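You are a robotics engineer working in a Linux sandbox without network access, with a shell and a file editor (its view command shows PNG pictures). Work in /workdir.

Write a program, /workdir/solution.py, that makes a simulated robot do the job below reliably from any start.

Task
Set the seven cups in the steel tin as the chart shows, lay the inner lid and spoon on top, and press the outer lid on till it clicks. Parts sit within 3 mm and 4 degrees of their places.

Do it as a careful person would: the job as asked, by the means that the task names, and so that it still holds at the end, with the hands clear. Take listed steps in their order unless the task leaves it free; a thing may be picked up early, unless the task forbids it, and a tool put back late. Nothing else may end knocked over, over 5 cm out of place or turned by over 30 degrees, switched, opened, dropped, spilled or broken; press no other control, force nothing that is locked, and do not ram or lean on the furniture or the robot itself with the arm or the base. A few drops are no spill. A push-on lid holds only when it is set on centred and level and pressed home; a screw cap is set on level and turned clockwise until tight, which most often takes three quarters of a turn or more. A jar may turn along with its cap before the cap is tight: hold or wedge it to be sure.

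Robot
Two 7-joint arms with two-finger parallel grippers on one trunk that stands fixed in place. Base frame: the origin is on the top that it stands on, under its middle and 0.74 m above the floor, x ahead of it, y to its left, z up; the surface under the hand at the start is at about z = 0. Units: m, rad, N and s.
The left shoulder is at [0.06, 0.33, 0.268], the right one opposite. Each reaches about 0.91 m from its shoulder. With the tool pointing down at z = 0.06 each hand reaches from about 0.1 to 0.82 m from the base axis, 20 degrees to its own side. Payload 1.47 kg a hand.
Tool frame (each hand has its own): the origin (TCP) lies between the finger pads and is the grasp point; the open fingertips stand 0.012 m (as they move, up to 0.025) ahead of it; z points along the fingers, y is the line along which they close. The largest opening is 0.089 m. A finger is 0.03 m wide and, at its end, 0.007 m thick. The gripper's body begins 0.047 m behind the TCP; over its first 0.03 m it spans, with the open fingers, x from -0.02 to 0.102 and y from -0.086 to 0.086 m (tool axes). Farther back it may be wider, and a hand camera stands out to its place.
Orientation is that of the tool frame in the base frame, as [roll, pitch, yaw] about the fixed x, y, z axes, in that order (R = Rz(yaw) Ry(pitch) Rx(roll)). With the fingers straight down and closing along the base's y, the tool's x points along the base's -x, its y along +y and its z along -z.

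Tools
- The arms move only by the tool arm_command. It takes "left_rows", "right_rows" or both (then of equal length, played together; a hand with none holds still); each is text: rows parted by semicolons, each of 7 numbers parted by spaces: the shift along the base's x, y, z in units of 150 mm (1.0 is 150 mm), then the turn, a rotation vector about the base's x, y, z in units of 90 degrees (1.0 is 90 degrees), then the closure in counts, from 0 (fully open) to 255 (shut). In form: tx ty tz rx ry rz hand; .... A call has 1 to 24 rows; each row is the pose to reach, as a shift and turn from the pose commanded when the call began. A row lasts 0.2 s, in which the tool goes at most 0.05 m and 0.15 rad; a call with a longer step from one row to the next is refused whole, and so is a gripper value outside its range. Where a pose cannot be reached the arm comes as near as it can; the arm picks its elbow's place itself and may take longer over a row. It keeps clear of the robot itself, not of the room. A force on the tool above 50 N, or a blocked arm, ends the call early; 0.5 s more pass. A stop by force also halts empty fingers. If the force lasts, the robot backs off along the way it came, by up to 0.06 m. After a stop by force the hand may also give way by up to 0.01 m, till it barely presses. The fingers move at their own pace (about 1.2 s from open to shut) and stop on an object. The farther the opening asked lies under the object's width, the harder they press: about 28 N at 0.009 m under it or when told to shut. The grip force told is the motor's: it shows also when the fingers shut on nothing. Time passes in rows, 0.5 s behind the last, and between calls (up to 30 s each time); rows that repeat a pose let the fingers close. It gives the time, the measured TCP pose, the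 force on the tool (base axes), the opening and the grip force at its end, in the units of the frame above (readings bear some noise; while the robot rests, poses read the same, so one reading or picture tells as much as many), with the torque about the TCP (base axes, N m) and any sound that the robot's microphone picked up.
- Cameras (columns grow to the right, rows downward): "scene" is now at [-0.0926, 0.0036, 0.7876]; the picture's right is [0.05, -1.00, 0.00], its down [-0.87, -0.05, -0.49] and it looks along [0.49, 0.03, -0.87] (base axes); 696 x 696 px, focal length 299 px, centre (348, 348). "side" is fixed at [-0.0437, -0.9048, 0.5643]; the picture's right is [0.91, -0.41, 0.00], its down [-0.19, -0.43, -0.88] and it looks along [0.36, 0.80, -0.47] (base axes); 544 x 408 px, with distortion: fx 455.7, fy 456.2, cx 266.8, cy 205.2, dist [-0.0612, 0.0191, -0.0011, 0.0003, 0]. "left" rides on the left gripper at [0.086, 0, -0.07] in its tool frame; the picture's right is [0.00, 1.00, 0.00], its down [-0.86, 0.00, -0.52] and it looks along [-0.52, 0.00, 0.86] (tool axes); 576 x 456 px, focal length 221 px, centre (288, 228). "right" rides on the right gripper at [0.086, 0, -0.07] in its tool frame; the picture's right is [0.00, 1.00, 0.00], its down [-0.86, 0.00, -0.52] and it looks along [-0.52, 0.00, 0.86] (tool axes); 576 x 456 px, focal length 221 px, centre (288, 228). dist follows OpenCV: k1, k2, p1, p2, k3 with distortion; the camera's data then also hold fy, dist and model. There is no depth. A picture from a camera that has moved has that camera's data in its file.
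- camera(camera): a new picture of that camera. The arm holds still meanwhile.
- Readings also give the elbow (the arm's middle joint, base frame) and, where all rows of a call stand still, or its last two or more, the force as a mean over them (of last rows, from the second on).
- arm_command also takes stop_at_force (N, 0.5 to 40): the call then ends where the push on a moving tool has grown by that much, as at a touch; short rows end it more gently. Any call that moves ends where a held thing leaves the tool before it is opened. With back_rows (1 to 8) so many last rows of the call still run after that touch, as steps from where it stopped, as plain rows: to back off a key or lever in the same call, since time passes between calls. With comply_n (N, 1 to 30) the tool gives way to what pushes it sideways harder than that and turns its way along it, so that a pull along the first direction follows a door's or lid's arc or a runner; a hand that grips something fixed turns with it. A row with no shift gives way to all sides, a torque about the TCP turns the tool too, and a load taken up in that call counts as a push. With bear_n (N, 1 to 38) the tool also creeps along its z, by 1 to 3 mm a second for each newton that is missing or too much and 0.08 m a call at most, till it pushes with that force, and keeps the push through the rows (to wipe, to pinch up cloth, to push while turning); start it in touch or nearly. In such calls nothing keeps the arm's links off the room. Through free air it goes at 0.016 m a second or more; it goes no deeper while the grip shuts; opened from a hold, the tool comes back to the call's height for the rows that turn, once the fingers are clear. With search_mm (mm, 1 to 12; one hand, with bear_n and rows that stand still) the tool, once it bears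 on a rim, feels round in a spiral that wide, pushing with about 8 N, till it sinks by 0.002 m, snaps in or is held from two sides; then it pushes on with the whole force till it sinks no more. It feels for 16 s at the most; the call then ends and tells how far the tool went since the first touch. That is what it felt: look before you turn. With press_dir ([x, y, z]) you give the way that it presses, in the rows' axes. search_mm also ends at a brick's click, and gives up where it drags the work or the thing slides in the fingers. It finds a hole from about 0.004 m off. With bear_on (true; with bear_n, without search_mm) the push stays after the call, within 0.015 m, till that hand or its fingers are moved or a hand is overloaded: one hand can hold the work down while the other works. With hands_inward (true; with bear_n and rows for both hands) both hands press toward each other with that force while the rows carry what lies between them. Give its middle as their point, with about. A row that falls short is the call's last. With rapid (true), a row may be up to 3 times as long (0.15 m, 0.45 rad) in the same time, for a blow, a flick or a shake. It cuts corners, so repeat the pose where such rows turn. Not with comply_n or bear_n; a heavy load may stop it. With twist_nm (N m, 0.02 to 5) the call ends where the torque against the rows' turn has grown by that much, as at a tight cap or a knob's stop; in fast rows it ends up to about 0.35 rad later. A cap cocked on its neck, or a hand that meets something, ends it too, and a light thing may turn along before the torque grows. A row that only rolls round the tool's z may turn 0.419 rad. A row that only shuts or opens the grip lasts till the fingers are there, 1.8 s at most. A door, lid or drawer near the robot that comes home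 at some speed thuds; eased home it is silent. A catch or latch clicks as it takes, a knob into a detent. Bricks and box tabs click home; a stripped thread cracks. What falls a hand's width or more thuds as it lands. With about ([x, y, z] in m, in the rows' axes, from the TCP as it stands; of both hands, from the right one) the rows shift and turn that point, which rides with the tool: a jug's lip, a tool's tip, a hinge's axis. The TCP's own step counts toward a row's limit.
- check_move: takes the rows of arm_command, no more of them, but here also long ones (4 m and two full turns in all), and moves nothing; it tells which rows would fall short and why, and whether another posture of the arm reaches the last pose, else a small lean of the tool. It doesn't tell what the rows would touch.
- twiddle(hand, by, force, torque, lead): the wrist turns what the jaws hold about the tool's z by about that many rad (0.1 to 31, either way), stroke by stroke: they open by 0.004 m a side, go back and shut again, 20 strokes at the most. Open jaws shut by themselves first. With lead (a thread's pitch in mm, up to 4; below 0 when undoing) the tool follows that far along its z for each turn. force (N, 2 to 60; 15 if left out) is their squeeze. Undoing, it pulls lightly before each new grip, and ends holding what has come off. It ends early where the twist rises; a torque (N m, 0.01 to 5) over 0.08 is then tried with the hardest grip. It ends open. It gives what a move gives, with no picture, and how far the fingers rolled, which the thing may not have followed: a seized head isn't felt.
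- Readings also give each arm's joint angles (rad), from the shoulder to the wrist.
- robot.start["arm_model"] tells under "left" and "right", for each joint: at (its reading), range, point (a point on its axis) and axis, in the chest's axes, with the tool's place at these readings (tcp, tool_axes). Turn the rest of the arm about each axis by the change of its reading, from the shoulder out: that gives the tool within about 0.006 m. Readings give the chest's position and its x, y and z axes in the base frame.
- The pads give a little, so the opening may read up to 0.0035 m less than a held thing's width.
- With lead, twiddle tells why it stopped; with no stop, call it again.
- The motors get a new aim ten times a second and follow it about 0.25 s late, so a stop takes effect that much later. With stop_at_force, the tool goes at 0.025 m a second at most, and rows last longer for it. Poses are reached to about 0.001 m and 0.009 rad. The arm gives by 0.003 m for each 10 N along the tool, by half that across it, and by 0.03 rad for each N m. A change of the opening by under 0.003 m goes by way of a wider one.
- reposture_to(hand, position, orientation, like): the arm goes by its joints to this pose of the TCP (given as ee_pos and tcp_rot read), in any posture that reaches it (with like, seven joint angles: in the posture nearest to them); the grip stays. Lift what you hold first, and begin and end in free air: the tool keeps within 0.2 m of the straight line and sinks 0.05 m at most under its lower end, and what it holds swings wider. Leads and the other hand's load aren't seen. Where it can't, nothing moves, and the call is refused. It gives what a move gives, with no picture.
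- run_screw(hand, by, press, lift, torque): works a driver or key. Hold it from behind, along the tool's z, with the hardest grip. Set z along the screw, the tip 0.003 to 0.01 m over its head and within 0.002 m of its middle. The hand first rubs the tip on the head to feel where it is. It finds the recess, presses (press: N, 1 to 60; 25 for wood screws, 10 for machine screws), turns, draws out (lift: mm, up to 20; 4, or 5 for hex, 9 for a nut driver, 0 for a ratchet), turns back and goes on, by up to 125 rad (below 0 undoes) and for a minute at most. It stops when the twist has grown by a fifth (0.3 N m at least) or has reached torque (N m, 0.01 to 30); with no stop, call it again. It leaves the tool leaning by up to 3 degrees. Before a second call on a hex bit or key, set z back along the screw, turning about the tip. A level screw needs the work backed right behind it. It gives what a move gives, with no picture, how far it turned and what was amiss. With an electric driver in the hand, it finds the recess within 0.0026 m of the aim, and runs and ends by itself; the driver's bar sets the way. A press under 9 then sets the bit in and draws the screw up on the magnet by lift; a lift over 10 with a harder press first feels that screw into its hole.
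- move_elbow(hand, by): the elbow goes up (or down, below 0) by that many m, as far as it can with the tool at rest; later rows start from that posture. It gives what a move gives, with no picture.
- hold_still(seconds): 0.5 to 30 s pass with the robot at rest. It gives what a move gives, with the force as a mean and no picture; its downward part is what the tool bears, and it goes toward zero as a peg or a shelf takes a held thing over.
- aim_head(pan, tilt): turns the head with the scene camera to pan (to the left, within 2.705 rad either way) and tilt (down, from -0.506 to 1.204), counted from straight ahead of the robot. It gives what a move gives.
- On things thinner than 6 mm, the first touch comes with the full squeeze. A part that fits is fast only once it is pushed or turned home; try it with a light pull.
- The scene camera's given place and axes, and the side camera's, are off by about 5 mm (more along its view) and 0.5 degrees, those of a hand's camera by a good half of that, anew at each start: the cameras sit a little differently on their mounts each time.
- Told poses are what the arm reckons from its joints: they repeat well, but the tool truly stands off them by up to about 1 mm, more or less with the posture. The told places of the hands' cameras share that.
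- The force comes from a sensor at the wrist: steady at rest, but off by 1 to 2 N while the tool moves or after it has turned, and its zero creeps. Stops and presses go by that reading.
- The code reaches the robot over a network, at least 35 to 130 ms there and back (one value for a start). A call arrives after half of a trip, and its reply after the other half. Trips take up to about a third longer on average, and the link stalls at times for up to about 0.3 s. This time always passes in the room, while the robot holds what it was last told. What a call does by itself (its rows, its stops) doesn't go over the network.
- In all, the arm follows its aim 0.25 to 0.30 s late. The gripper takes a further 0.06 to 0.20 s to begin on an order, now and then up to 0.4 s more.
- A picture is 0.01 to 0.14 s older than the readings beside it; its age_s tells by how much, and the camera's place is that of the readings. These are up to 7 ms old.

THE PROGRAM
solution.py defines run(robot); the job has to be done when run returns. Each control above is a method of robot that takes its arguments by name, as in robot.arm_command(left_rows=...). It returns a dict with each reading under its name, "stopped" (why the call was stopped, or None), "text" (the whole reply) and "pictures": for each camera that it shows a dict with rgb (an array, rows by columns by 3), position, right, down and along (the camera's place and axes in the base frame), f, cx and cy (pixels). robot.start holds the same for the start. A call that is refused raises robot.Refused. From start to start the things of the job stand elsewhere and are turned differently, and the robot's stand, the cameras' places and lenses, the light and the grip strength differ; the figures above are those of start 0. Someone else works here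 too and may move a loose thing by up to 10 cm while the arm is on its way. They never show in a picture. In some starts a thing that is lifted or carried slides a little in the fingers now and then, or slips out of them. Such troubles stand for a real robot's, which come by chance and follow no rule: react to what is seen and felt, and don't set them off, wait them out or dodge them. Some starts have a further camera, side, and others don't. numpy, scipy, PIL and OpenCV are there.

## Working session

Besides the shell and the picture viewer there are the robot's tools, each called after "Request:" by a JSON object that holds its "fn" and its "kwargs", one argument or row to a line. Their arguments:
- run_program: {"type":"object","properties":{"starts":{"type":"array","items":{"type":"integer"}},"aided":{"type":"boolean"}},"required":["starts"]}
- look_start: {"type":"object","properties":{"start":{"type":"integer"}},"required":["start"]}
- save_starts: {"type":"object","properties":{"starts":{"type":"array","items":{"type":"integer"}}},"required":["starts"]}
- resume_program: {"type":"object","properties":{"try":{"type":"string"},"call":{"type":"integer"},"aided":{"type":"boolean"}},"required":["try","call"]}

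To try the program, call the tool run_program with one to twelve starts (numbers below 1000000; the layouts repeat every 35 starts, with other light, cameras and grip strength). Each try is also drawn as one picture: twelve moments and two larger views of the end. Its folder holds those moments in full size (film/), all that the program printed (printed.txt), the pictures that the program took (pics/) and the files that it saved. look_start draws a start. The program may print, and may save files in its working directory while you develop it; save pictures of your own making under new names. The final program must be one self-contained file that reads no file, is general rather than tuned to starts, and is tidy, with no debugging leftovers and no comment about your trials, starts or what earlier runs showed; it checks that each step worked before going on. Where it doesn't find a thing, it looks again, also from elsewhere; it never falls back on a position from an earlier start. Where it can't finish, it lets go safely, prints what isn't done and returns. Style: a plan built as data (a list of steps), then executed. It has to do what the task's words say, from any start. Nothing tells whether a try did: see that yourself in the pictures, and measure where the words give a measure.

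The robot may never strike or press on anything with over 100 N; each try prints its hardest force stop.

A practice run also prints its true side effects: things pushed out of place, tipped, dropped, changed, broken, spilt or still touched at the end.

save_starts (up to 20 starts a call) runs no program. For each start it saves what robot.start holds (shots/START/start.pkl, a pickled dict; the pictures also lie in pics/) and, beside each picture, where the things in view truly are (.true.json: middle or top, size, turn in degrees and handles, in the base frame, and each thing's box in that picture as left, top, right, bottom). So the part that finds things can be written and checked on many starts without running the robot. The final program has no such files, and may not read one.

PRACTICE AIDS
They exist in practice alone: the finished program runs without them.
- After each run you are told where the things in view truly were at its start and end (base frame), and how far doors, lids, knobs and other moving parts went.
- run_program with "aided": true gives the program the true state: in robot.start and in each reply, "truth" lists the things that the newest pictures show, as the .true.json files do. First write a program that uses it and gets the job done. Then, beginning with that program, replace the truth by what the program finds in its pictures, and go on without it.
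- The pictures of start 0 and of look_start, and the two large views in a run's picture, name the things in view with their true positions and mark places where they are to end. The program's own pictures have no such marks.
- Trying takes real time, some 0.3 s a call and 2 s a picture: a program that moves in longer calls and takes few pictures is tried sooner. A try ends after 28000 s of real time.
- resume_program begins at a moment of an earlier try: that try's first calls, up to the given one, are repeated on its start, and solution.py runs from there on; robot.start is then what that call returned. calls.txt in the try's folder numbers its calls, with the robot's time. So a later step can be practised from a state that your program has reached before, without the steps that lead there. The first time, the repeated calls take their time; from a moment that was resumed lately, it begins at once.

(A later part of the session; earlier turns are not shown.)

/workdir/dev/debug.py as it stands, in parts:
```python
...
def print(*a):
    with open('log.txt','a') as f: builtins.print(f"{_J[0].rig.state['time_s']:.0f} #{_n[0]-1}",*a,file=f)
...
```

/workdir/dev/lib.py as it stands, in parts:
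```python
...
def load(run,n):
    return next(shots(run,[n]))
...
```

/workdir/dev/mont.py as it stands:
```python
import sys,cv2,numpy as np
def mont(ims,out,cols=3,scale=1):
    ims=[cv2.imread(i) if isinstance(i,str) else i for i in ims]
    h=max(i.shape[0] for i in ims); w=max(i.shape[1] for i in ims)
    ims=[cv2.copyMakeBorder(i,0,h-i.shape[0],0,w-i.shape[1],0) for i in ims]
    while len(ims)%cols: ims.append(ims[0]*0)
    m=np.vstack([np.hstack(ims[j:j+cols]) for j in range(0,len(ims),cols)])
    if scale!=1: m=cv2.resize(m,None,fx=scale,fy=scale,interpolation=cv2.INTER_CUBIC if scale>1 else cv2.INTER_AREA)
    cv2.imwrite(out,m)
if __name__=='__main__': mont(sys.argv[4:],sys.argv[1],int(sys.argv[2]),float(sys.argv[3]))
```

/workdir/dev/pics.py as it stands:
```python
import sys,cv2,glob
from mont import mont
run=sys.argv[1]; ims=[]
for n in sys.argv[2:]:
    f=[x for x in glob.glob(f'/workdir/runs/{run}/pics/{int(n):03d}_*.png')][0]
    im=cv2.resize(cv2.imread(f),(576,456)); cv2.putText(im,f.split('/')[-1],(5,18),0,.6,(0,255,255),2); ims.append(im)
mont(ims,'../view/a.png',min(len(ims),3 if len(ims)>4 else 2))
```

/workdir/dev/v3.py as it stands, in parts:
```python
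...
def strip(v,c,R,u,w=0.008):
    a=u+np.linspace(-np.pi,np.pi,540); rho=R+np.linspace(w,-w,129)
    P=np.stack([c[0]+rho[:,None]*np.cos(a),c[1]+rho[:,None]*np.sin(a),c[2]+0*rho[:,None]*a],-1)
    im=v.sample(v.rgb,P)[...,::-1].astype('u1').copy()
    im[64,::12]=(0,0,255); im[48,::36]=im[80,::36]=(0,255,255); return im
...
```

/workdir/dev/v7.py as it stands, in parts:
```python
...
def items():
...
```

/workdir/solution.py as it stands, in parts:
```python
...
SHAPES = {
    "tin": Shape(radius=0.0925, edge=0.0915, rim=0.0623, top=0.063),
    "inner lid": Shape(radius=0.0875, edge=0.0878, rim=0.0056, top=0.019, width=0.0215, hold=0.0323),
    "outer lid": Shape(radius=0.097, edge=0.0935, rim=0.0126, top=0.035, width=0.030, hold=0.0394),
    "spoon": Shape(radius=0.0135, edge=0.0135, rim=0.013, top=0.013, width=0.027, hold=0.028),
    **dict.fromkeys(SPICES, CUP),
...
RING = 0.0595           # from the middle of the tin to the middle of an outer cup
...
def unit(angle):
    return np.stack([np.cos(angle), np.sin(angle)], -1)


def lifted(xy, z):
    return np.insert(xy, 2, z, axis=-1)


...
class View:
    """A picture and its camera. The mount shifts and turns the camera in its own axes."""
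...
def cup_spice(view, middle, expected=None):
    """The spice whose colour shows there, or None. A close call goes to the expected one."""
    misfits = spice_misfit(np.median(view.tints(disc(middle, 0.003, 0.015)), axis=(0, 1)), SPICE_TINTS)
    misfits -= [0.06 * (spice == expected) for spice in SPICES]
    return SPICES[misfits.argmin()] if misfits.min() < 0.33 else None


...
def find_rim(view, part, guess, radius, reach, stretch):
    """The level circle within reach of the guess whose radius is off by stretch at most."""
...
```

View /workdir/runs/047_start1016/film.png

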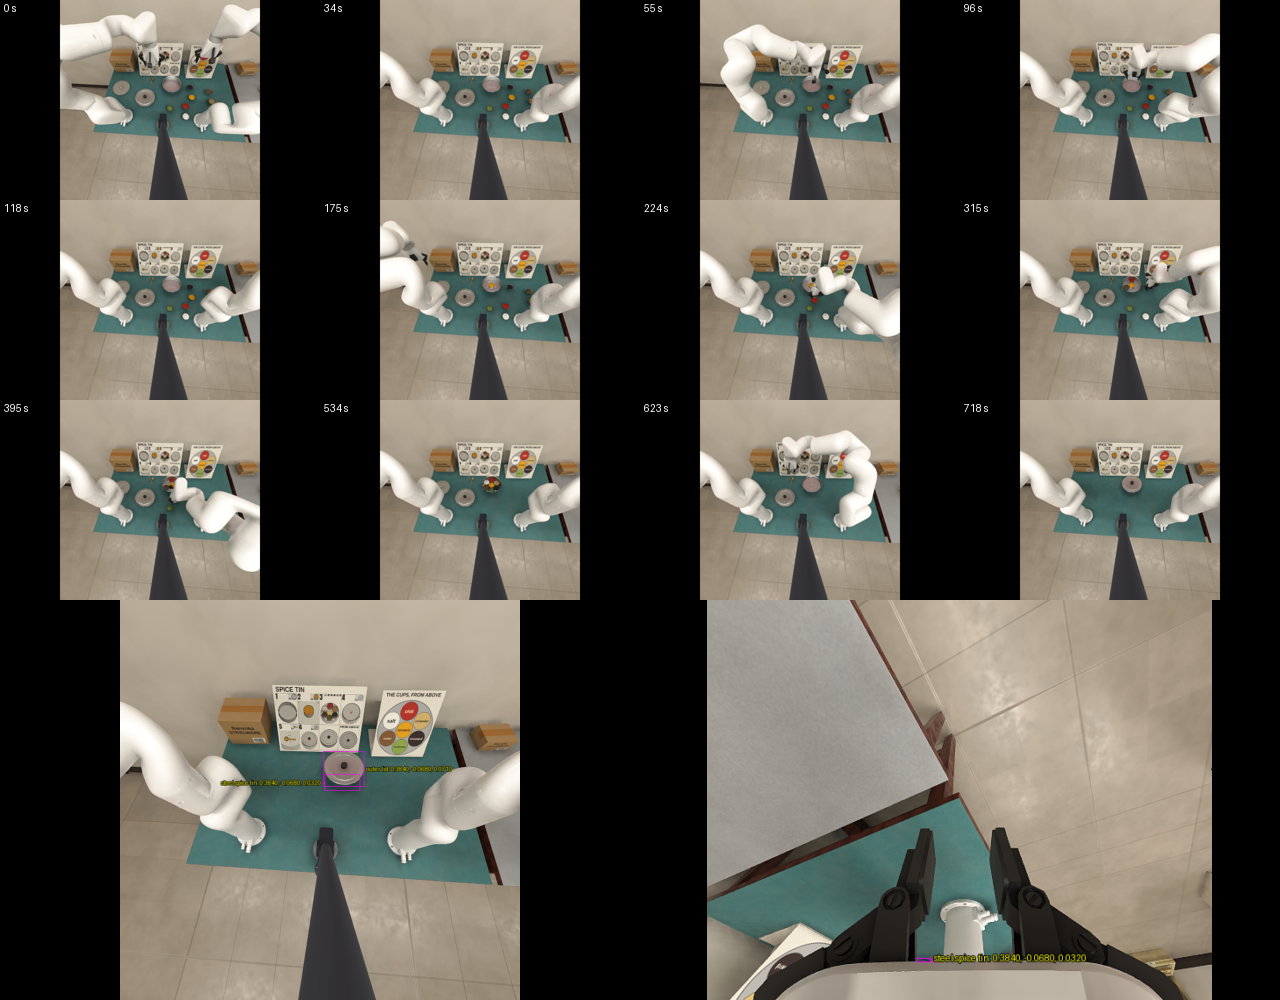

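```bash
cd /workdir; ls runs/047_start1016/pics | grep png | tr '\n' ' '; echo; grep -n camera runs/047_start1016/calls.txt | awk '{print $1,$2}' | tail -36 | tr '\n' ';'; cat runs/047_start1016/pics/485_right.json | head -c 700
```

```text
000_left.png 000_right.png 000_scene.png 000_side.png 007_scene.png 014_left.png 023_right.png 025_scene.png 033_left.png 038_left.png 043_left.png 047_left.png 061_right.png 066_right.png 071_right.png 075_right.png 078_scene.png 091_left.png 096_left.png 101_left.png 108_left.png 112_left.png 120_left.png 134_right.png 138_right.png 153_right.png 160_right.png 164_right.png 169_right.png 175_right.png 178_right.png 183_right.png 190_right.png 197_right.png 201_right.png 205_right.png 212_right.png 216_right.png 224_right.png 230_right.png 234_right.png 239_right.png 245_right.png 249_right.png 257_right.png 264_right.png 268_right.png 284_right.png 290_right.png 294_right.png 299_right.png 305_right.png 309_right.png 317_right.png 323_right.png 327_right.png 331_right.png 338_right.png 342_right.png 349_right.png 356_right.png 361_right.png 371_right.png 373_scene.png 379_right.png 383_right.png 387_right.png 393_right.png 396_right.png 401_right.png 408_right.png 412_right.png 424_left.png 428_left.png 432_left.png 436_left.png 443_left.png 447_left.png 454_left.png 460_left.png 462_left.png 464_scene.png 477_right.png 481_right.png 485_right.png 492_right.png 495_right.png 499_right.png 507_right.png 513_right.png 517_right.png 521_right.png 525_right.png 531_right.png 535_right.png 546_right.png 
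317:317 460.5;321:321 464.8;331:331 478.7;333:333 480.5;339:339 484.5;343:343 488.9;347:347 494.6;353:353 503.6;356:356 505.8;360:360 510.8;367:367 520.3;371:371 524.8;382:382 544.8;386:386 550.6;390:390 555.0;394:394 560.2;400:400 568.7;404:404 572.5;411:411 581.1;417:417 587.4;419:419 589.2;421:421 591.2;433:433 623.0;437:437 627.5;441:441 632.6;448:448 645.4;451:451 647.5;455:455 652.4;462:462 659.4;468:468 665.0;472:472 669.1;476:476 673.4;480:480 679.4;486:486 686.4;490:490 690.4;500:500 705.5;{"position": [0.3784, 0.1307, 0.098], "right": [0.0185, 0.9998, -0.0045], "down": [0.8575, -0.0137, 0.5144], "along": [0.5142, -0.0133, -0.8576], "f": 221.4, "cx": 288.0, "cy": 228.0, "age_s": 0.043}
```

```bash
cd /workdir/dev; cat > m1016.py <<'E'
import json,numpy as np,cv2,glob
exec(open('/workdir/solution.py').read())
from PIL import Image
ring={'chili':0,'salt':1,'cumin':2,'cardamom':3,'mustard':4,'coriander':5}
for n in ('408_right','412_right','424_left'):
    f='/workdir/runs/047_start1016/pics/'+n
    pic=json.load(open(f+'.json')); pic={k:np.array(v) if isinstance(v,list) else v for k,v in pic.items()}; pic['rgb']=np.array(Image.open(f+'.png').convert('RGB'))
    v=View(pic,np.zeros(6),(np.array([[0,0,5.]]),np.array([.01])))
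    tin=find_rim(v,'tin',np.array([.384,-.068,.0623]),.0915,.009,.003)
    out={}
    for s,k in [('turmeric',None),*ring.items()]:
        want=tin.middle[:2]+(0 if k is None else RING*unit(k*np.pi/3))
        r=find_rim(v,s,lifted(want,.004+SHAPES[s].rim),.0284,.009,.001)
        out[s]=(round(float(np.linalg.norm(r.middle[:2]-want))*1000,1),round(float(r.share),2),cup_spice(v,r.middle))
    print(n,round(float(tin.share),2),out)
E
./py m1016.py; ./py pics.py 047_start1016 412 424
```

```text
408_right 1.01 {'turmeric': (0.5, 0.99, 'turmeric'), 'chili': (0.9, 0.85, 'chili'), 'salt': (1.4, 0.93, 'salt'), 'cumin': (1.7, 0.96, 'cumin'), 'cardamom': (0.1, 0.93, 'cardamom'), 'mustard': (0.5, 0.75, 'mustard'), 'coriander': (0.8, 0.91, 'coriander')}
412_right 0.86 {'turmeric': (0.5, 0.92, 'turmeric'), 'chili': (1.8, 0.81, 'chili'), 'salt': (0.9, 0.72, 'salt'), 'cumin': (1.2, 0.82, 'cumin'), 'cardamom': (0.6, 0.92, 'cardamom'), 'mustard': (1.3, 0.9, 'mustard'), 'coriander': (0.8, 0.91, 'coriander')}
424_left 0.91 {'turmeric': (0.7, 0.97, 'turmeric'), 'chili': (1.2, 0.84, 'chili'), 'salt': (2.3, 0.89, 'salt'), 'cumin': (1.2, 0.98, 'cumin'), 'cardamom': (0.8, 0.7, 'cardamom'), 'mustard': (0.2, 0.71, 'mustard'), 'coriander': (1.4, 0.8, 'coriander')}
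```

View /workdir/view/a.png

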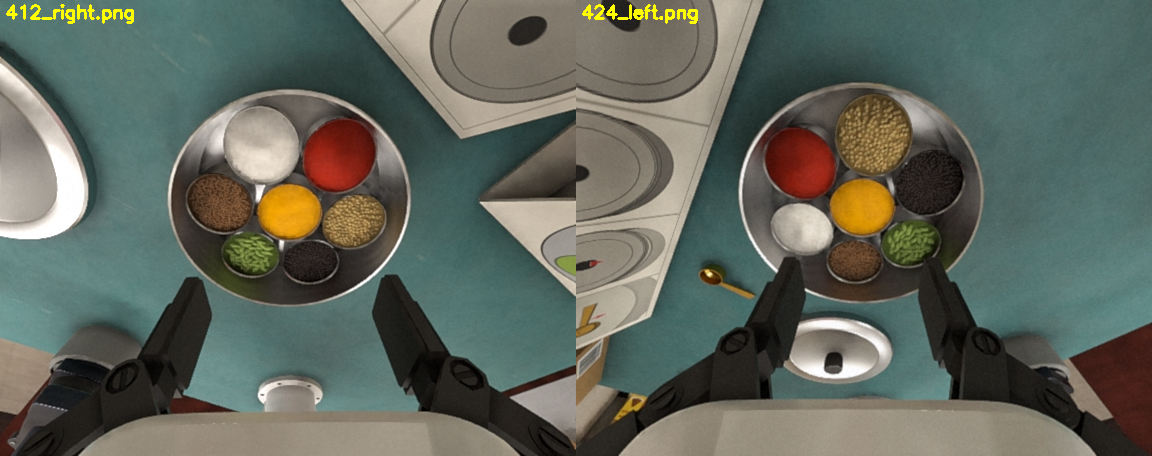

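```bash
cd /workdir/dev; cat > score.py <<'E'
import sys,numpy as np
# start | tin | turmeric chili coriander mustard cardamom cumin salt | inner | spoon | outer | spoon yaw   (mm)
names='turmeric chili coriander mustard cardamom cumin salt inner spoon outer'.split()
for l in sys.stdin:
    if not l.strip(): continue
    w=l.split(); v=np.array(w[1:],float); up=np.radians(v[23]) if len(v)>23 else 0
    u=lambda a:np.array([np.cos(a+up),np.sin(a+up)])
    want=[np.zeros(2),*[59.5*u(-k*np.pi/3) for k in range(6)],np.zeros(2),-48.5*u(0),np.zeros(2)]
    e=np.linalg.norm(v[2:22].reshape(10,2)-v[:2]-want,axis=1)
    print(w[0],'worst %.1f mm (%s)'%(np.nanmax(e),names[np.nanargmax(e)]),'spoon turn off',v[22]+90-np.degrees(up))
E
python3 score.py <<'E'
1012 300 55 300 55 361 55 330 3 271 2 241 54 271 106 330 106 301 54 253 55 300 55 -90
1013 251 6 250 5 312 5 281 -45 222 -45 191 5 221 57 281 57 251 6 202 6 251 6 -90
1014 276 -133 276 -133 336 -133 307 -185 247 -186 217 -133 247 -81 306 -81 277 -134 228 -134 276 -133 -89
1015 205 -63 205 -63 265 -64 235 -115 176 -115 146 -63 177 -11 235 -14 206 -63 157 -62 205 -63 -91
1016 384 -68 384 -69 445 -69 412 -120 nan nan 325 -67 353 -17 414 -18 384 -69 335 -67 384 -68 -90
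1017 278 -161 277 -161 337 -161 307 -213 247 -213 218 -161 249 -108 307 -110 277 -161 230 -161 278 -161 -92
1018 294 126 295 125 355 125 323 74 264 74 235 126 265 177 324 176 296 125 246 125 294 126 -90
1019 280 50 280 50 339 49 310 -2 250 -2 220 50 250 102 309 101 280 49 231 50 280 50 -89
1020 205 -28 205 -29 264 -27 235 -80 176 -79 145 -28 175 25 234 23 205 -28 156 -27 205 -28 -90
1021 283 -249 282 -249 343 -249 311 -301 253 -300 223 -248 255 -197 314 -199 284 -249 235 -249 283 -249 -90
1022 260 -26 260 -27 320 -26 291 -77 231 -78 200 -27 232 25 290 24 261 -26 213 -26 260 -26 -90
1023 278 -134 279 -135 338 -136 308 -187 249 -186 218 -134 250 -83 308 -83 279 -135 230 -134 278 -134 -91
E
cd /workdir; grep -n "click" runs/047_*/printed.txt; echo "---"; grep -n "#" solution.py | cut -c1-150
```

```text
1012 worst 1.7 mm (mustard) spoon turn off 0.0
1013 worst 1.8 mm (chili) spoon turn off 0.0
1014 worst 1.7 mm (mustard) spoon turn off 1.0
1015 worst 2.5 mm (salt) spoon turn off -1.0
1016 worst 1.8 mm (coriander) spoon turn off 0.0
1017 worst 1.7 mm (cumin) spoon turn off -2.0
1018 worst 2.2 mm (inner) spoon turn off 0.0
1019 worst 1.1 mm (chili) spoon turn off 1.0
1020 worst 1.5 mm (cumin) spoon turn off 0.0
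1021 worst 2.0 mm (salt) spoon turn off 0.0
1022 worst 1.8 mm (cumin) spoon turn off 0.0
1023 worst 2.1 mm (chili) spoon turn off -1.0
---
21:# ---------------------------------------------------------------- the kit
25:    radius: float         # of the whole outline
26:    edge: float           # radius of the circle by which a camera finds it
27:    rim: float            # height of that circle above the part's foot
28:    top: float            # height of the whole part
29:    width: float = 0.0    # between the fingers
30:    hold: float = 0.0     # height of the TCP above the foot while it is held
41:    "salt": replace(CUP, rim=0.0363),   # against white, only the very top of the rim shows
43:BRIM_HOLD = 0.0496      # a cup that goes in next to others is held by its brim
44:SPOON_LENGTH = 0.0585   # from the middle of the bowl to the end of the handle
45:RING = 0.0595           # from the middle of the tin to the middle of an outer cup
51:    action: str                 # the method of Job that does it
53:    offset: tuple = (0, 0)      # the part's place from the tin's middle: up and left on the chart
54:    height: float = 0.0         # of its foot in that place
55:    hold: float = 0.0           # height of the TCP above its foot
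56:    gap: float = 0.004          # how far above that place the first touch may come
63:    hold: float                 # height of the TCP above its foot
64:    grasp: np.ndarray = None    # its foot in the tool frame
65:    turn: float = 0.0           # from the hand's yaw to the spoon's handle
66:    lean: float = 0.0           # of the hand, when the part is upright
72:    foot: np.ndarray      # middle of its front edge on the table
73:    back: float           # direction from the front to the back
86:    spot: np.ndarray = None     # a stop on the table, where the part cannot go straight to its place
87:    then: "Move" = None         # the move that goes on from there
102:# ---------------------------------------------------------------- arm geometry
107:CAMERA_OUT = 0.086      # from the hand's axis to its camera
109:HOVER_Z = 0.14          # of an empty hand on its way
110:CARRY_Z = 0.079         # of a held part's foot on its way
236:        self.feet = {}          # part -> middle of its foot (the spoon's: of its bowl)
237:        self.doubts = {}        # part -> how far off that may be
238:        self.spoon_yaw = 0.0    # from the bowl to the handle
240:        self.used = list(BASES.values())    # all places at which something has stood
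241:        self.shunned = [((0, 0), 0.18), *((base, 0.24) for base in BASES.values())]     # circles to stand nothing in
321:        if "tin" not in self.feet:      # it could be anywhere
332:# ---------------------------------------------------------------- seeing
338:# Logarithms of a colour over the mat's: the mean, red less green, green less blue.
427:# -- finding the parts anywhere in a view
546:# -- the back of the table
566:    # Mat shows behind a board's ends, so the edge may go on till there is mat right behind it.
583:    for k, left in enumerate(columns):      # the mat ends at its first long gap; it may show again behind a board
617:# -- measuring a part whose place is roughly known
623:    share: float            # of the circle in view that shows as an edge
639:    edges = np.clip(-slope[..., 0], 0, None)        # the red falls from the rim outward
640:    if salt_on_mat(part, middle):                   # and it falls more than the green
642:    elif part in SPICES and part != "salt":         # the blue rises from the spice to the rim
644:    elif part == "outer lid":                       # its lip shows on the camera's side
657:    if part not in SPICES or salt_on_mat(part, guess):  # the outermost edge has the mat beside it
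731:    mouth = np.subtract(SPICE_TINTS[spice], (0.45, 0, 0))      # an upright face gets less light
748:    contrast = view.rgb @ np.float32([0.5, 0.5, -1] if foot[2] > 0.02 else [1, 0, -0.5])    # with steel or mat
766:    # Glare can whiten the handle and lead the coarse steps astray, so the fine ones also run alone.
787:# ---------------------------------------------------------------- the robot
901:# ---------------------------------------------------------------- getting about and looking
916:        self.hand = "right"     # the working hand
919:        self.packed = set()     # the parts that are in their places
920:        self.up = 0.0           # direction in the tin that is up on the chart
966:        except Blocked:     # longer rows get past a spot at which the arm sticks
1097:# ---------------------------------------------------------------- the job
1102:SLACK = 0.018           # how much wider than a part the fingers come down round it
1103:TIGHT_SLACK = 0.007     # the same inside the tin
1104:RIM_OPENING = 0.035     # at which the corners of the fingertips rest on a cup's rim
1105:TIPPING = 0.75          # a cup that is tipped this far from lying falls on its foot
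1106:ROUNDS = 12             # of looking and carrying, at most, for each step
1122:        self.troubles = Counter()   # (hand, part, lean) -> extra cost, for having gone wrong
1123:        self.laid = []              # the steps whose parts are in the tin
1125:    # -- choosing hand and grip
1149:        if part == "spoon":     # its handle stays on the camera's side of the fingers
1152:        elif any(step.offset):  # the fingers close along the ring
1206:    # -- handling
1261:        if height is None:      # the load tips with the hand
1357:            # The lid rides on the rim. The torque tells on which side, and it is shifted that way.
1374:        if move.spot is None and "lid" in step.part:    # the lid will hide the tin
1410:        if step.part == "spoon":    # its middle counts, not its bowl
1426:    # -- the actions of the plan: each takes one go at its step and tells whether the step is done
1429:        hemmed_in = step.hold == BRIM_HOLD      # it cannot be gripped again, and is left to tidy
1469:    # -- setbacks
1551:                if step.part in self.packed:    # the lid has clicked all the same
```

```bash
cd /workdir; python3 - <<'E'
import cv2,glob,numpy as np
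ims=[]
for r in sorted(glob.glob('runs/047_*')):
    f=sorted(glob.glob(r+'/film/*.png'))[-1]; im=cv2.imread(f); h,w=im.shape[:2]
    im=cv2.resize(im[int(h*.15):int(h*.75),int(w*.1):int(w*.9)],(400,300)); cv2.putText(im,r[-4:],(5,20),0,.7,(0,255,255),2); ims.append(im)
cv2.imwrite('view/ends047.png',np.vstack([np.hstack(ims[k:k+4]) for k in (0,4,8)]))
E
```

```text
(no output)
```

View /workdir/view/ends047.png

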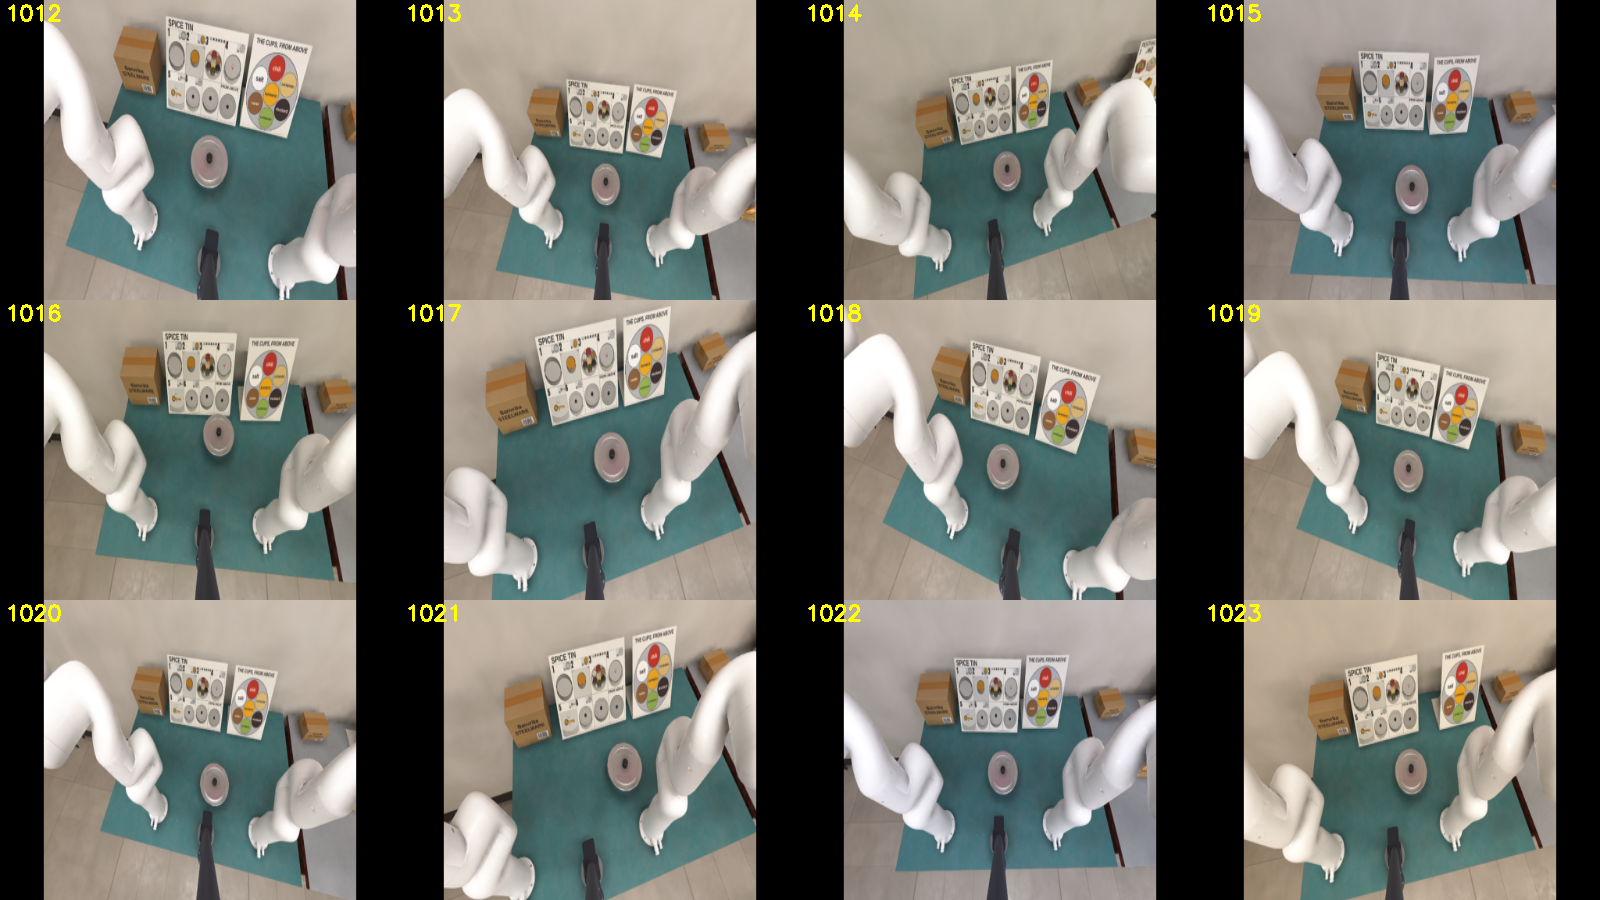

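Request:
{"fn": "run_program", "kwargs": {
  "starts": [1024,1025,1026,1027,1028,1029,1030,1031,1032,1033,1034,1035],
  "aided": false
}}

```text
start 1024: the program ran to its end; ended at 662 s after 490 calls; force stops 0; side effects: none; picture: runs/048_start1024/film.png
truly, at the start (base frame, m): steel spice tin middle [0.206, 0.008, 0.032], turned 21.0 degrees; turmeric cup middle [0.379, -0.49, 0.018], turned -46.0 degrees; chili cup middle [0.229, -0.413, 0.018], turned 164.0 degrees; coriander cup middle [0.063, -0.216, 0.018], turned 43.0 degrees; mustard seed cup middle [0.259, -0.174, 0.018], turned 46.0 degrees; cardamom cup middle [0.204, -0.303, 0.018], turned -93.0 degrees; cumin cup middle [0.348, -0.337, 0.018], turned -163.0 degrees; salt cup middle [0.398, -0.165, 0.018], turned 81.0 degrees; inner lid middle [0.267, 0.485, 0.01], turned -3.0 degrees; brass spoon middle [0.407, 0.135, 0.007], turned -1.0 degrees; outer lid middle [0.245, 0.24, 0.018], turned -90.0 degrees; leaflet middle [0.56, 0.124, 0.133], turned -90.0 degrees; spice chart middle [0.546, -0.292, 0.133], turned -91.0 degrees; steelware carton middle [0.58, 0.495, 0.08], turned -88.0 degrees
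truly, at the end (base frame, m): steel spice tin middle [0.207, 0.009, 0.032], turned 21.0 degrees; turmeric cup middle [0.207, 0.009, 0.022], turned 52.0 degrees; chili cup middle [0.266, 0.008, 0.022], turned 178.0 degrees; coriander cup middle [0.236, -0.043, 0.022], turned 77.0 degrees; mustard seed cup middle [0.176, -0.042, 0.022], turned 68.0 degrees; cardamom cup middle [0.147, 0.009, 0.022], turned -108.0 degrees; cumin cup middle [0.178, 0.062, 0.022], turned -44.0 degrees; salt cup middle [0.236, 0.06, 0.022], turned 96.0 degrees; inner lid middle [0.208, 0.008, 0.05], turned -108.0 degrees; brass spoon middle [0.158, 0.009, 0.05], turned -90.0 degrees; outer lid middle [0.207, 0.009, 0.071], turned -45.0 degrees; orange panel middle [0.23, -0.929, 0.064], turned -90.0 degrees

start 1025: the program ran to its end; ended at 645 s after 509 calls; force stops 0; side effects: none; picture: runs/048_start1025/film.png
truly, at the start (base frame, m): steel spice tin middle [0.3, -0.024, 0.032], turned -85.0 degrees; turmeric cup middle [0.41, -0.337, 0.018], turned 32.0 degrees; chili cup middle [0.209, -0.478, 0.018], turned 103.0 degrees; coriander cup middle [0.217, -0.26, 0.018], turned 28.0 degrees; mustard seed cup middle [0.368, -0.498, 0.018], turned -74.0 degrees; cardamom cup middle [0.31, -0.21, 0.018], turned -85.0 degrees; cumin cup middle [0.424, -0.227, 0.018], turned 27.0 degrees; salt cup middle [0.282, -0.389, 0.018], turned -173.0 degrees; inner lid middle [0.37, 0.46, 0.01], turned 89.0 degrees; brass spoon middle [0.453, 0.04, 0.007], turned 140.0 degrees; outer lid middle [0.261, 0.213, 0.018], turned -106.0 degrees; leaflet middle [0.613, 0.067, 0.133], turned -89.0 degrees; orange panel middle [0.28, -0.979, 0.064], turned -90.0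 degrees; green panel middle [0.39, -0.979, 0.064], turned -90.0 degrees; green panel middle [0.28, -1.065, 0.064], turned -90.0 degrees
truly, at the end (base frame, m): steel spice tin middle [0.3, -0.024, 0.032], turned -85.0 degrees; turmeric cup middle [0.3, -0.024, 0.022], turned 100.0 degrees; chili cup middle [0.36, -0.024, 0.022], turned 162.0 degrees; coriander cup middle [0.33, -0.075, 0.022], turned 164.0 degrees; mustard seed cup middle [0.271, -0.075, 0.022], turned 15.0 degrees; cardamom cup middle [0.241, -0.023, 0.022], turned -108.0 degrees; cumin cup middle [0.271, 0.029, 0.022], turned 132.0 degrees; salt cup middle [0.33, 0.027, 0.022], turned -94.0 degrees; inner lid middle [0.301, -0.023, 0.05], turned 12.0 degrees; brass spoon middle [0.252, -0.023, 0.05], turned -90.0 degrees; outer lid middle [0.3, -0.024, 0.071], turned -143.0 degrees
lay turmeric: the turmeric does not show where it should
lay mustard: stopped in row 11 (right hand): the held thing left the tool; the commanded pose is now the measured one

start 1026: the program ran to its end; ended at 753 s after 541 calls; force stops 0; side effects: none; picture: runs/048_start1026/film.png
truly, at the start (base frame, m): steel spice tin middle [0.277, 0.015, 0.032], turned -88.0 degrees; turmeric cup middle [0.43, -0.263, 0.018], turned 136.0 degrees; chili cup middle [0.176, -0.306, 0.018], turned 13.0 degrees; coriander cup middle [0.133, -0.16, 0.018], turned 76.0 degrees; mustard seed cup middle [0.447, -0.014, 0.018], turned 97.0 degrees; cardamom cup middle [0.272, -0.245, 0.018], turned -97.0 degrees; cumin cup middle [0.376, -0.166, 0.018], turned 74.0 degrees; salt cup middle [0.202, -0.444, 0.018], turned -44.0 degrees; inner lid middle [0.355, 0.501, 0.01], turned -179.0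 degrees; brass spoon middle [0.449, 0.35, 0.007], turned 170.0 degrees; outer lid middle [0.224, 0.233, 0.018], turned -179.0 degrees; spice chart middle [0.609, -0.275, 0.133], turned -90.0 degrees; leaflet middle [0.614, 0.088, 0.133], turned -91.0 degrees
truly, at the end (base frame, m): steel spice tin middle [0.277, 0.015, 0.032], turned -88.0 degrees; turmeric cup middle [0.277, 0.015, 0.022], turned -180.0 degrees; chili cup middle [0.337, 0.016, 0.022], turned 19.0 degrees; coriander cup middle [0.307, -0.037, 0.022], turned 54.0 degrees; mustard seed cup middle [0.247, -0.037, 0.022], turned 121.0 degrees; cardamom cup middle [0.218, 0.015, 0.022], turned -75.0 degrees; cumin cup middle [0.248, 0.066, 0.022], turned 165.0 degrees; salt cup middle [0.307, 0.067, 0.022], turned 22.0 degrees; inner lid middle [0.278, 0.014, 0.05], turned 99.0 degrees; brass spoon middle [0.229, 0.015, 0.05], turned -90.0 degrees; outer lid middle [0.277, 0.015, 0.071], turned 158.0 degrees

start 1027: the program ran to its end; ended at 630 s after 480 calls; force stops 0; side effects: none; picture: runs/048_start1027/film.png
truly, at the start (base frame, m): steel spice tin middle [0.287, 0.089, 0.032], turned -87.0 degrees; turmeric cup middle [0.424, -0.327, 0.018], turned 162.0 degrees; chili cup middle [0.439, -0.022, 0.018], turned -96.0 degrees; coriander cup middle [0.153, -0.071, 0.018], turned -77.0 degrees; mustard seed cup middle [0.262, -0.089, 0.018], turned 14.0 degrees; cardamom cup middle [0.103, -0.189, 0.018], turned -119.0 degrees; cumin cup middle [0.41, -0.178, 0.018], turned 87.0 degrees; salt cup middle [0.306, -0.191, 0.018], turned 95.0 degrees; inner lid middle [0.34, 0.545, 0.01], turned 53.0 degrees; brass spoon middle [0.385, 0.272, 0.007],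 turned -98.0 degrees; outer lid middle [0.252, 0.298, 0.018], turned -180.0 degrees; steelware carton middle [0.63, 0.545, 0.08], turned -88.0 degrees; leaflet middle [0.596, 0.209, 0.133], turned -89.0 degrees; spice chart middle [0.611, -0.221, 0.133], turned -90.0 degrees
truly, at the end (base frame, m): steel spice tin middle [0.288, 0.089, 0.032], turned -87.0 degrees; turmeric cup middle [0.288, 0.089, 0.022], turned -138.0 degrees; chili cup middle [0.347, 0.089, 0.022], turned -179.0 degrees; coriander cup middle [0.317, 0.037, 0.022], turned -24.0 degrees; mustard seed cup middle [0.257, 0.038, 0.022], turned 21.0 degrees; cardamom cup middle [0.227, 0.088, 0.022], turned -171.0 degrees; cumin cup middle [0.258, 0.142, 0.022], turned -176.0 degrees; salt cup middle [0.319, 0.14, 0.022], turned 123.0 degrees; inner lid middle [0.288, 0.088, 0.05], turned -29.0 degrees; brass spoon middle [0.24, 0.089, 0.05], turned -89.0 degrees; outer lid middle [0.288, 0.089, 0.071], turned 149.0 degrees

start 1028: the program ran to its end; ended at 690 s after 536 calls; force stops 0; side effects: none; picture: runs/048_start1028/film.png
truly, at the start (base frame, m): steel spice tin middle [0.3, -0.045, 0.032], turned -90.0 degrees; turmeric cup middle [0.454, -0.348, 0.018], turned -130.0 degrees; chili cup middle [0.276, -0.431, 0.018], turned -77.0 degrees; coriander cup middle [0.088, -0.118, 0.018], turned 90.0 degrees; mustard seed cup middle [0.267, -0.202, 0.018], turned 172.0 degrees; cardamom cup middle [0.254, -0.315, 0.018], turned -84.0 degrees; cumin cup middle [0.069, -0.207, 0.018], turned -25.0 degrees; salt cup middle [0.357, -0.331, 0.018], turned 49.0 degrees; inner lid middle [0.369, 0.441, 0.01], turned 140.0 degrees; brass spoon middle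 [0.454, -0.15, 0.007], turned 4.0 degrees; outer lid middle [0.339, 0.191, 0.018], turned -82.0 degrees; leaflet middle [0.607, 0.099, 0.133], turned -89.0 degrees; spice chart middle [0.615, -0.316, 0.133], turned -91.0 degrees; steelware carton middle [0.63, 0.445, 0.08], turned -88.0 degrees
truly, at the end (base frame, m): steel spice tin middle [0.3, -0.045, 0.032], turned -90.0 degrees; turmeric cup middle [0.3, -0.046, 0.022], turned -39.0 degrees; chili cup middle [0.359, -0.045, 0.022], turned -55.0 degrees; coriander cup middle [0.331, -0.098, 0.022], turned 75.0 degrees; mustard seed cup middle [0.271, -0.098, 0.022], turned 178.0 degrees; cardamom cup middle [0.24, -0.046, 0.022], turned -93.0 degrees; cumin cup middle [0.271, 0.006, 0.022], turned 27.0 degrees; salt cup middle [0.33, 0.006, 0.022], turned 107.0 degrees; inner lid middle [0.301, -0.045, 0.05], turned 49.0 degrees; brass spoon middle [0.252, -0.046, 0.05], turned -91.0 degrees; outer lid middle [0.3, -0.045, 0.071], turned -113.0 degrees
lay turmeric: stopped in row 3 (right hand): the held thing left the tool; the commanded pose is now the measured one
lay inner lid: the inner lid does not show where it should

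start 1029: the program ran to its end; ended at 579 s after 456 calls; force stops 0; side effects: none; picture: runs/048_start1029/film.png
truly, at the start (base frame, m): steel spice tin middle [0.3, -0.262, 0.032], turned -89.0 degrees; turmeric cup middle [0.34, -0.666, 0.018], turned -62.0 degrees; chili cup middle [0.164, -0.466, 0.018], turned 63.0 degrees; coriander cup middle [0.118, -0.577, 0.018], turned -160.0 degrees; mustard seed cup middle [0.351, -0.527, 0.018], turned -21.0 degrees; cardamom cup middle [0.446, -0.403, 0.018], turned -98.0 degrees; cumin cup middle [0.455, -0.267, 0.018], turned -177.0 degrees; salt cup middle [0.449, -0.534, 0.018], turned 180.0 degrees; inner lid middle [0.339, 0.24, 0.01], turned 50.0 degrees; brass spoon middle [0.392, 0.011, 0.007], turned 100.0 degrees; outer lid middle [0.245, -0.007, 0.018], turned -91.0 degrees; leaflet middle [0.609, -0.145, 0.133], turned -90.0 degrees; steelware carton middle [0.63, 0.245, 0.08], turned -88.0 degrees
truly, at the end (base frame, m): steel spice tin middle [0.3, -0.262, 0.032], turned -89.0 degrees; turmeric cup middle [0.301, -0.262, 0.022], turned 6.0 degrees; chili cup middle [0.361, -0.261, 0.022], turned 131.0 degrees; coriander cup middle [0.33, -0.313, 0.022], turned -143.0 degrees; mustard seed cup middle [0.271, -0.313, 0.022], turned 85.0 degrees; cardamom cup middle [0.24, -0.262, 0.022], turned -44.0 degrees; cumin cup middle [0.272, -0.21, 0.022], turned 87.0 degrees; salt cup middle [0.33, -0.211, 0.022], turned -57.0 degrees; inner lid middle [0.301, -0.261, 0.05], turned -2.0 degrees; brass spoon middle [0.252, -0.262, 0.05], turned -90.0 degrees; outer lid middle [0.3, -0.262, 0.071], turned -136.0 degrees
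lay salt: the salt does not show where it should

start 1030: the program ran to its end; ended at 653 s after 501 calls; force stops 0; side effects: none; picture: runs/048_start1030/film.png
truly, at the start (base frame, m): steel spice tin middle [0.228, 0.045, 0.032], turned -24.0 degrees; turmeric cup middle [0.381, -0.274, 0.018], turned 180.0 degrees; chili cup middle [0.326, -0.17, 0.018], turned 143.0 degrees; coriander cup middle [0.062, -0.23, 0.018], turned 89.0 degrees; mustard seed cup middle [0.4, -0.374, 0.018], turned 172.0 degrees; cardamom cup middle [0.407, -0.068, 0.018], turned -177.0 degrees; cumin cup middle [0.152, -0.157, 0.018], turned -151.0 degrees; salt cup middle [0.296, -0.312, 0.018], turned -104.0 degrees; inner lid middle [0.257, 0.533, 0.01], turned -142.0 degrees; brass spoon middle [0.39, 0.191, 0.007], turned -93.0 degrees; outer lid middle [0.248, 0.289, 0.018], turned -90.0 degrees; leaflet middle [0.542, 0.207, 0.133], turned -91.0 degrees; spice chart middle [0.559, -0.225, 0.133], turned -90.0 degrees; steelware carton middle [0.58, 0.545, 0.08], turned -88.0 degrees
truly, at the end (base frame, m): steel spice tin middle [0.228, 0.045, 0.032], turned -24.0 degrees; turmeric cup middle [0.228, 0.046, 0.022], turned 149.0 degrees; chili cup middle [0.287, 0.046, 0.022], turned -156.0 degrees; coriander cup middle [0.258, -0.007, 0.022], turned 147.0 degrees; mustard seed cup middle [0.198, -0.006, 0.022], turned -92.0 degrees; cardamom cup middle [0.168, 0.044, 0.022], turned 122.0 degrees; cumin cup middle [0.199, 0.097, 0.022], turned 135.0 degrees; salt cup middle [0.258, 0.095, 0.022], turned -53.0 degrees; inner lid middle [0.228, 0.044, 0.05], turned 113.0 degrees; brass spoon middle [0.18, 0.045, 0.05], turned -89.0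 degrees; outer lid middle [0.228, 0.045, 0.071], turned -135.0 degrees; orange panel middle [0.23, -0.879, 0.064], turned -90.0 degrees

start 1031: the program ran to its end; ended at 634 s after 488 calls; force stops 0; side effects: none; picture: runs/048_start1031/film.png
truly, at the start (base frame, m): steel spice tin middle [0.269, 0.067, 0.032], turned -89.0 degrees; turmeric cup middle [0.138, -0.233, 0.018], turned 175.0 degrees; chili cup middle [0.288, -0.409, 0.018], turned 169.0 degrees; coriander cup middle [0.268, -0.102, 0.018], turned -174.0 degrees; mustard seed cup middle [0.168, -0.097, 0.018], turned -158.0 degrees; cardamom cup middle [0.358, -0.16, 0.018], turned 87.0 degrees; cumin cup middle [0.433, -0.056, 0.018], turned -75.0 degrees; salt cup middle [0.403, -0.393, 0.018], turned 148.0 degrees; inner lid middle [0.386, 0.552, 0.01], turned 93.0 degrees; brass spoon middle [0.438, 0.117, 0.007], turned -131.0 degrees; outer lid middle [0.267, 0.322, 0.018], turned -73.0 degrees; leaflet middle [0.598, 0.163, 0.133], turned -89.0 degrees; spice chart middle [0.6, -0.231, 0.133], turned -92.0 degrees; steelware carton middle [0.63, 0.545, 0.08], turned -88.0 degrees
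truly, at the end (base frame, m): steel spice tin middle [0.27, 0.066, 0.032], turned -89.0 degrees; turmeric cup middle [0.269, 0.066, 0.022], turned -147.0 degrees; chili cup middle [0.33, 0.067, 0.022], turned -169.0 degrees; coriander cup middle [0.3, 0.014, 0.022], turned -100.0 degrees; mustard seed cup middle [0.24, 0.014, 0.022], turned 150.0 degrees; cardamom cup middle [0.211, 0.066, 0.022], turned 58.0 degrees; cumin cup middle [0.241, 0.118, 0.022], turned -89.0 degrees; salt cup middle [0.3, 0.118, 0.022], turned -146.0 degrees; inner lid middle [0.271, 0.065, 0.05], turned 3.0 degrees; brass spoon middle [0.222, 0.065, 0.05], turned -89.0 degrees; outer lid middle [0.27, 0.066, 0.071], turned -133.0 degrees
lay turmeric: the turmeric does not show where it should

start 1032: the program ran to its end; ended at 572 s after 430 calls; force stops 0; side effects: none; picture: runs/048_start1032/film.png
truly, at the start (base frame, m): steel spice tin middle [0.267, 0.144, 0.032], turned -94.0 degrees; turmeric cup middle [0.322, -0.291, 0.018], turned -84.0 degrees; chili cup middle [0.443, -0.252, 0.018], turned 126.0 degrees; coriander cup middle [0.331, -0.072, 0.018], turned 152.0 degrees; mustard seed cup middle [0.148, -0.016, 0.018], turned 1.0 degrees; cardamom cup middle [0.438, 0.052, 0.018], turned -70.0 degrees; cumin cup middle [0.445, -0.081, 0.018], turned -163.0 degrees; salt cup middle [0.126, -0.157, 0.018], turned -2.0 degrees; inner lid middle [0.389, 0.614, 0.01], turned 74.0 degrees; brass spoon middle [0.443, 0.305, 0.007], turned -114.0 degrees; outer lid middle [0.281, 0.374, 0.018], turned -102.0 degrees; spice chart middle [0.609, -0.125, 0.133], turned -90.0 degrees; steelware carton middle [0.63, 0.645, 0.08], turned -88.0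 degrees; leaflet middle [0.611, 0.243, 0.133], turned -90.0 degrees
truly, at the end (base frame, m): steel spice tin middle [0.267, 0.144, 0.032], turned -94.0 degrees; turmeric cup middle [0.268, 0.143, 0.022], turned -25.0 degrees; chili cup middle [0.327, 0.144, 0.022], turned 111.0 degrees; coriander cup middle [0.297, 0.092, 0.022], turned 147.0 degrees; mustard seed cup middle [0.239, 0.093, 0.022], turned 10.0 degrees; cardamom cup middle [0.208, 0.145, 0.022], turned -29.0 degrees; cumin cup middle [0.238, 0.195, 0.022], turned 108.0 degrees; salt cup middle [0.298, 0.195, 0.022], turned 34.0 degrees; inner lid middle [0.267, 0.144, 0.05], turned -5.0 degrees; brass spoon middle [0.219, 0.144, 0.05], turned -90.0 degrees; outer lid middle [0.267, 0.144, 0.071], turned -157.0 degrees; orange panel middle [0.28, -0.779, 0.064], turned -90.0 degrees

start 1033: the program ran to its end; ended at 688 s after 504 calls; force stops 0; side effects: none; picture: runs/048_start1033/film.png
truly, at the start (base frame, m): steel spice tin middle [0.272, 0.157, 0.032], turned 172.0 degrees; turmeric cup middle [0.349, -0.362, 0.018], turned 66.0 degrees; chili cup middle [0.356, -0.246, 0.018], turned -172.0 degrees; coriander cup middle [0.357, -0.123, 0.018], turned -75.0 degrees; mustard seed cup middle [0.205, -0.307, 0.018], turned 78.0 degrees; cardamom cup middle [0.135, -0.159, 0.018], turned -92.0 degrees; cumin cup middle [0.351, -0.03, 0.018], turned -169.0 degrees; salt cup middle [0.121, -0.056, 0.018], turned -98.0 degrees; inner lid middle [0.316, 0.659, 0.01], turned -38.0 degrees; brass spoon middle [0.441, 0.296, 0.007], turned -6.0 degrees; outer lid middle [0.283, 0.412, 0.018], turned -95.0 degrees; spice chart middle [0.61, -0.155, 0.133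], turned -90.0 degrees; leaflet middle [0.608, 0.274, 0.133], turned -90.0 degrees
truly, at the end (base frame, m): steel spice tin middle [0.272, 0.156, 0.032], turned 172.0 degrees; turmeric cup middle [0.273, 0.156, 0.022], turned 133.0 degrees; chili cup middle [0.332, 0.158, 0.022], turned 174.0 degrees; coriander cup middle [0.303, 0.105, 0.022], turned 6.0 degrees; mustard seed cup middle [0.243, 0.104, 0.022], turned 121.0 degrees; cardamom cup middle [0.213, 0.155, 0.022], turned -93.0 degrees; cumin cup middle [0.241, 0.208, 0.022], turned 87.0 degrees; salt cup middle [0.301, 0.208, 0.022], turned -58.0 degrees; inner lid middle [0.273, 0.156, 0.05], turned -127.0 degrees; brass spoon middle [0.225, 0.155, 0.05], turned -88.0 degrees; outer lid middle [0.272, 0.156, 0.071], turned -155.0 degrees; orange panel middle [0.28, -0.779, 0.064], turned -90.0 degrees
lay cardamom: the cardamom does not show where it should

start 1034: the program ran to its end; ended at 772 s after 596 calls; force stops 0; side effects: none; picture: runs/048_start1034/film.png
truly, at the start (base frame, m): steel spice tin middle [0.333, 0.121, 0.032], turned -136.0 degrees; turmeric cup middle [0.154, -0.114, 0.018], turned -40.0 degrees; chili cup middle [0.02, 0.183, 0.018], turned 44.0 degrees; coriander cup middle [0.286, -0.054, 0.018], turned -137.0 degrees; mustard seed cup middle [0.149, 0.031, 0.018], turned 117.0 degrees; cardamom cup middle [-0.029, -0.226, 0.018], turned 157.0 degrees; cumin cup middle [0.104, -0.21, 0.018], turned -62.0 degrees; salt cup middle [0.017, -0.117, 0.018], turned -6.0 degrees; inner lid middle [0.75, 0.403, 0.01], turned 46.0 degrees; brass spoon middle [0.563, 0.149, 0.007], turned 57.0 degrees; outer lid middle [0.472, 0.341,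 0.018], turned -102.0 degrees; leaflet middle [0.611, -0.034, 0.133], turned -133.0 degrees; spice chart middle [0.309, -0.346, 0.133], turned -134.0 degrees
truly, at the end (base frame, m): steel spice tin middle [0.333, 0.121, 0.032], turned -136.0 degrees; turmeric cup middle [0.333, 0.12, 0.022], turned -48.0 degrees; chili cup middle [0.376, 0.08, 0.022], turned 136.0 degrees; coriander cup middle [0.318, 0.063, 0.022], turned -113.0 degrees; mustard seed cup middle [0.276, 0.106, 0.022], turned 60.0 degrees; cardamom cup middle [0.29, 0.162, 0.022], turned 144.0 degrees; cumin cup middle [0.348, 0.179, 0.022], turned -168.0 degrees; salt cup middle [0.39, 0.137, 0.022], turned 40.0 degrees; inner lid middle [0.333, 0.121, 0.05], turned -29.0 degrees; brass spoon middle [0.443, 0.14, 0.007], turned 115.0 degrees; outer lid middle [0.472, 0.341, 0.018], turned -102.0 degrees; spice chart middle [0.309, -0.346, 0.133], turned -134.0 degrees
lay salt: the salt does not show where it should
lay inner lid: the inner lid sits askew in the fingers
lay spoon: the spoon has slipped out
lay spoon: the spoon does not show where it should
lay spoon: no hand can take the spoon to its place
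lay spoon: no hand can take the spoon to its place
lay spoon: no hand can take the spoon to its place
lay spoon: no hand can take the spoon to its place
lay spoon: no hand can take the spoon to its place
lay spoon: no hand can take the spoon to its place
lay spoon: no hand can take the spoon to its place
lay spoon: no hand can take the spoon to its place
lay spoon: no hand can take the spoon to its place
lay spoon: no hand can take the spoon to its place
Not done: lay spoon, close outer lid

start 1035: the program ran to its end; ended at 598 s after 461 calls; force stops 0; side effects: none; picture: runs/048_start1035/film.png
truly, at the start (base frame, m): steel spice tin middle [0.279, -0.043, 0.032], turned -91.0 degrees; turmeric cup middle [0.409, -0.279, 0.018], turned 149.0 degrees; chili cup middle [0.306, -0.239, 0.018], turned 146.0 degrees; coriander cup middle [0.069, -0.115, 0.018], turned -40.0 degrees; mustard seed cup middle [0.191, -0.259, 0.018], turned 8.0 degrees; cardamom cup middle [0.332, -0.525, 0.018], turned 126.0 degrees; cumin cup middle [0.442, -0.096, 0.018], turned -108.0 degrees; salt cup middle [0.296, -0.36, 0.018], turned 69.0 degrees; inner lid middle [0.383, 0.431, 0.01], turned 146.0 degrees; brass spoon middle [0.461, 0.056, 0.007], turned -99.0 degrees; outer lid middle [0.263, 0.178, 0.018], turned 6.0 degrees; leaflet middle [0.613, 0.043, 0.133], turned -91.0 degrees; spice chart middle [0.609, -0.325, 0.133], turned -90.0 degrees
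truly, at the end (base frame, m): steel spice tin middle [0.279, -0.044, 0.032], turned -91.0 degrees; turmeric cup middle [0.279, -0.045, 0.022], turned -166.0 degrees; chili cup middle [0.339, -0.045, 0.022], turned 123.0 degrees; coriander cup middle [0.309, -0.096, 0.022], turned -105.0 degrees; mustard seed cup middle [0.25, -0.096, 0.022], turned -29.0 degrees; cardamom cup middle [0.219, -0.044, 0.022], turned 163.0 degrees; cumin cup middle [0.25, 0.008, 0.022], turned -18.0 degrees; salt cup middle [0.31, 0.006, 0.022], turned 138.0 degrees; inner lid middle [0.28, -0.045, 0.05], turned 71.0 degrees; brass spoon middle [0.232, -0.045, 0.05], turned -90.0 degrees; outer lid middle [0.279, -0.044, 0.071], turned -17.0 degrees
lay coriander: the coriander has slipped out
```

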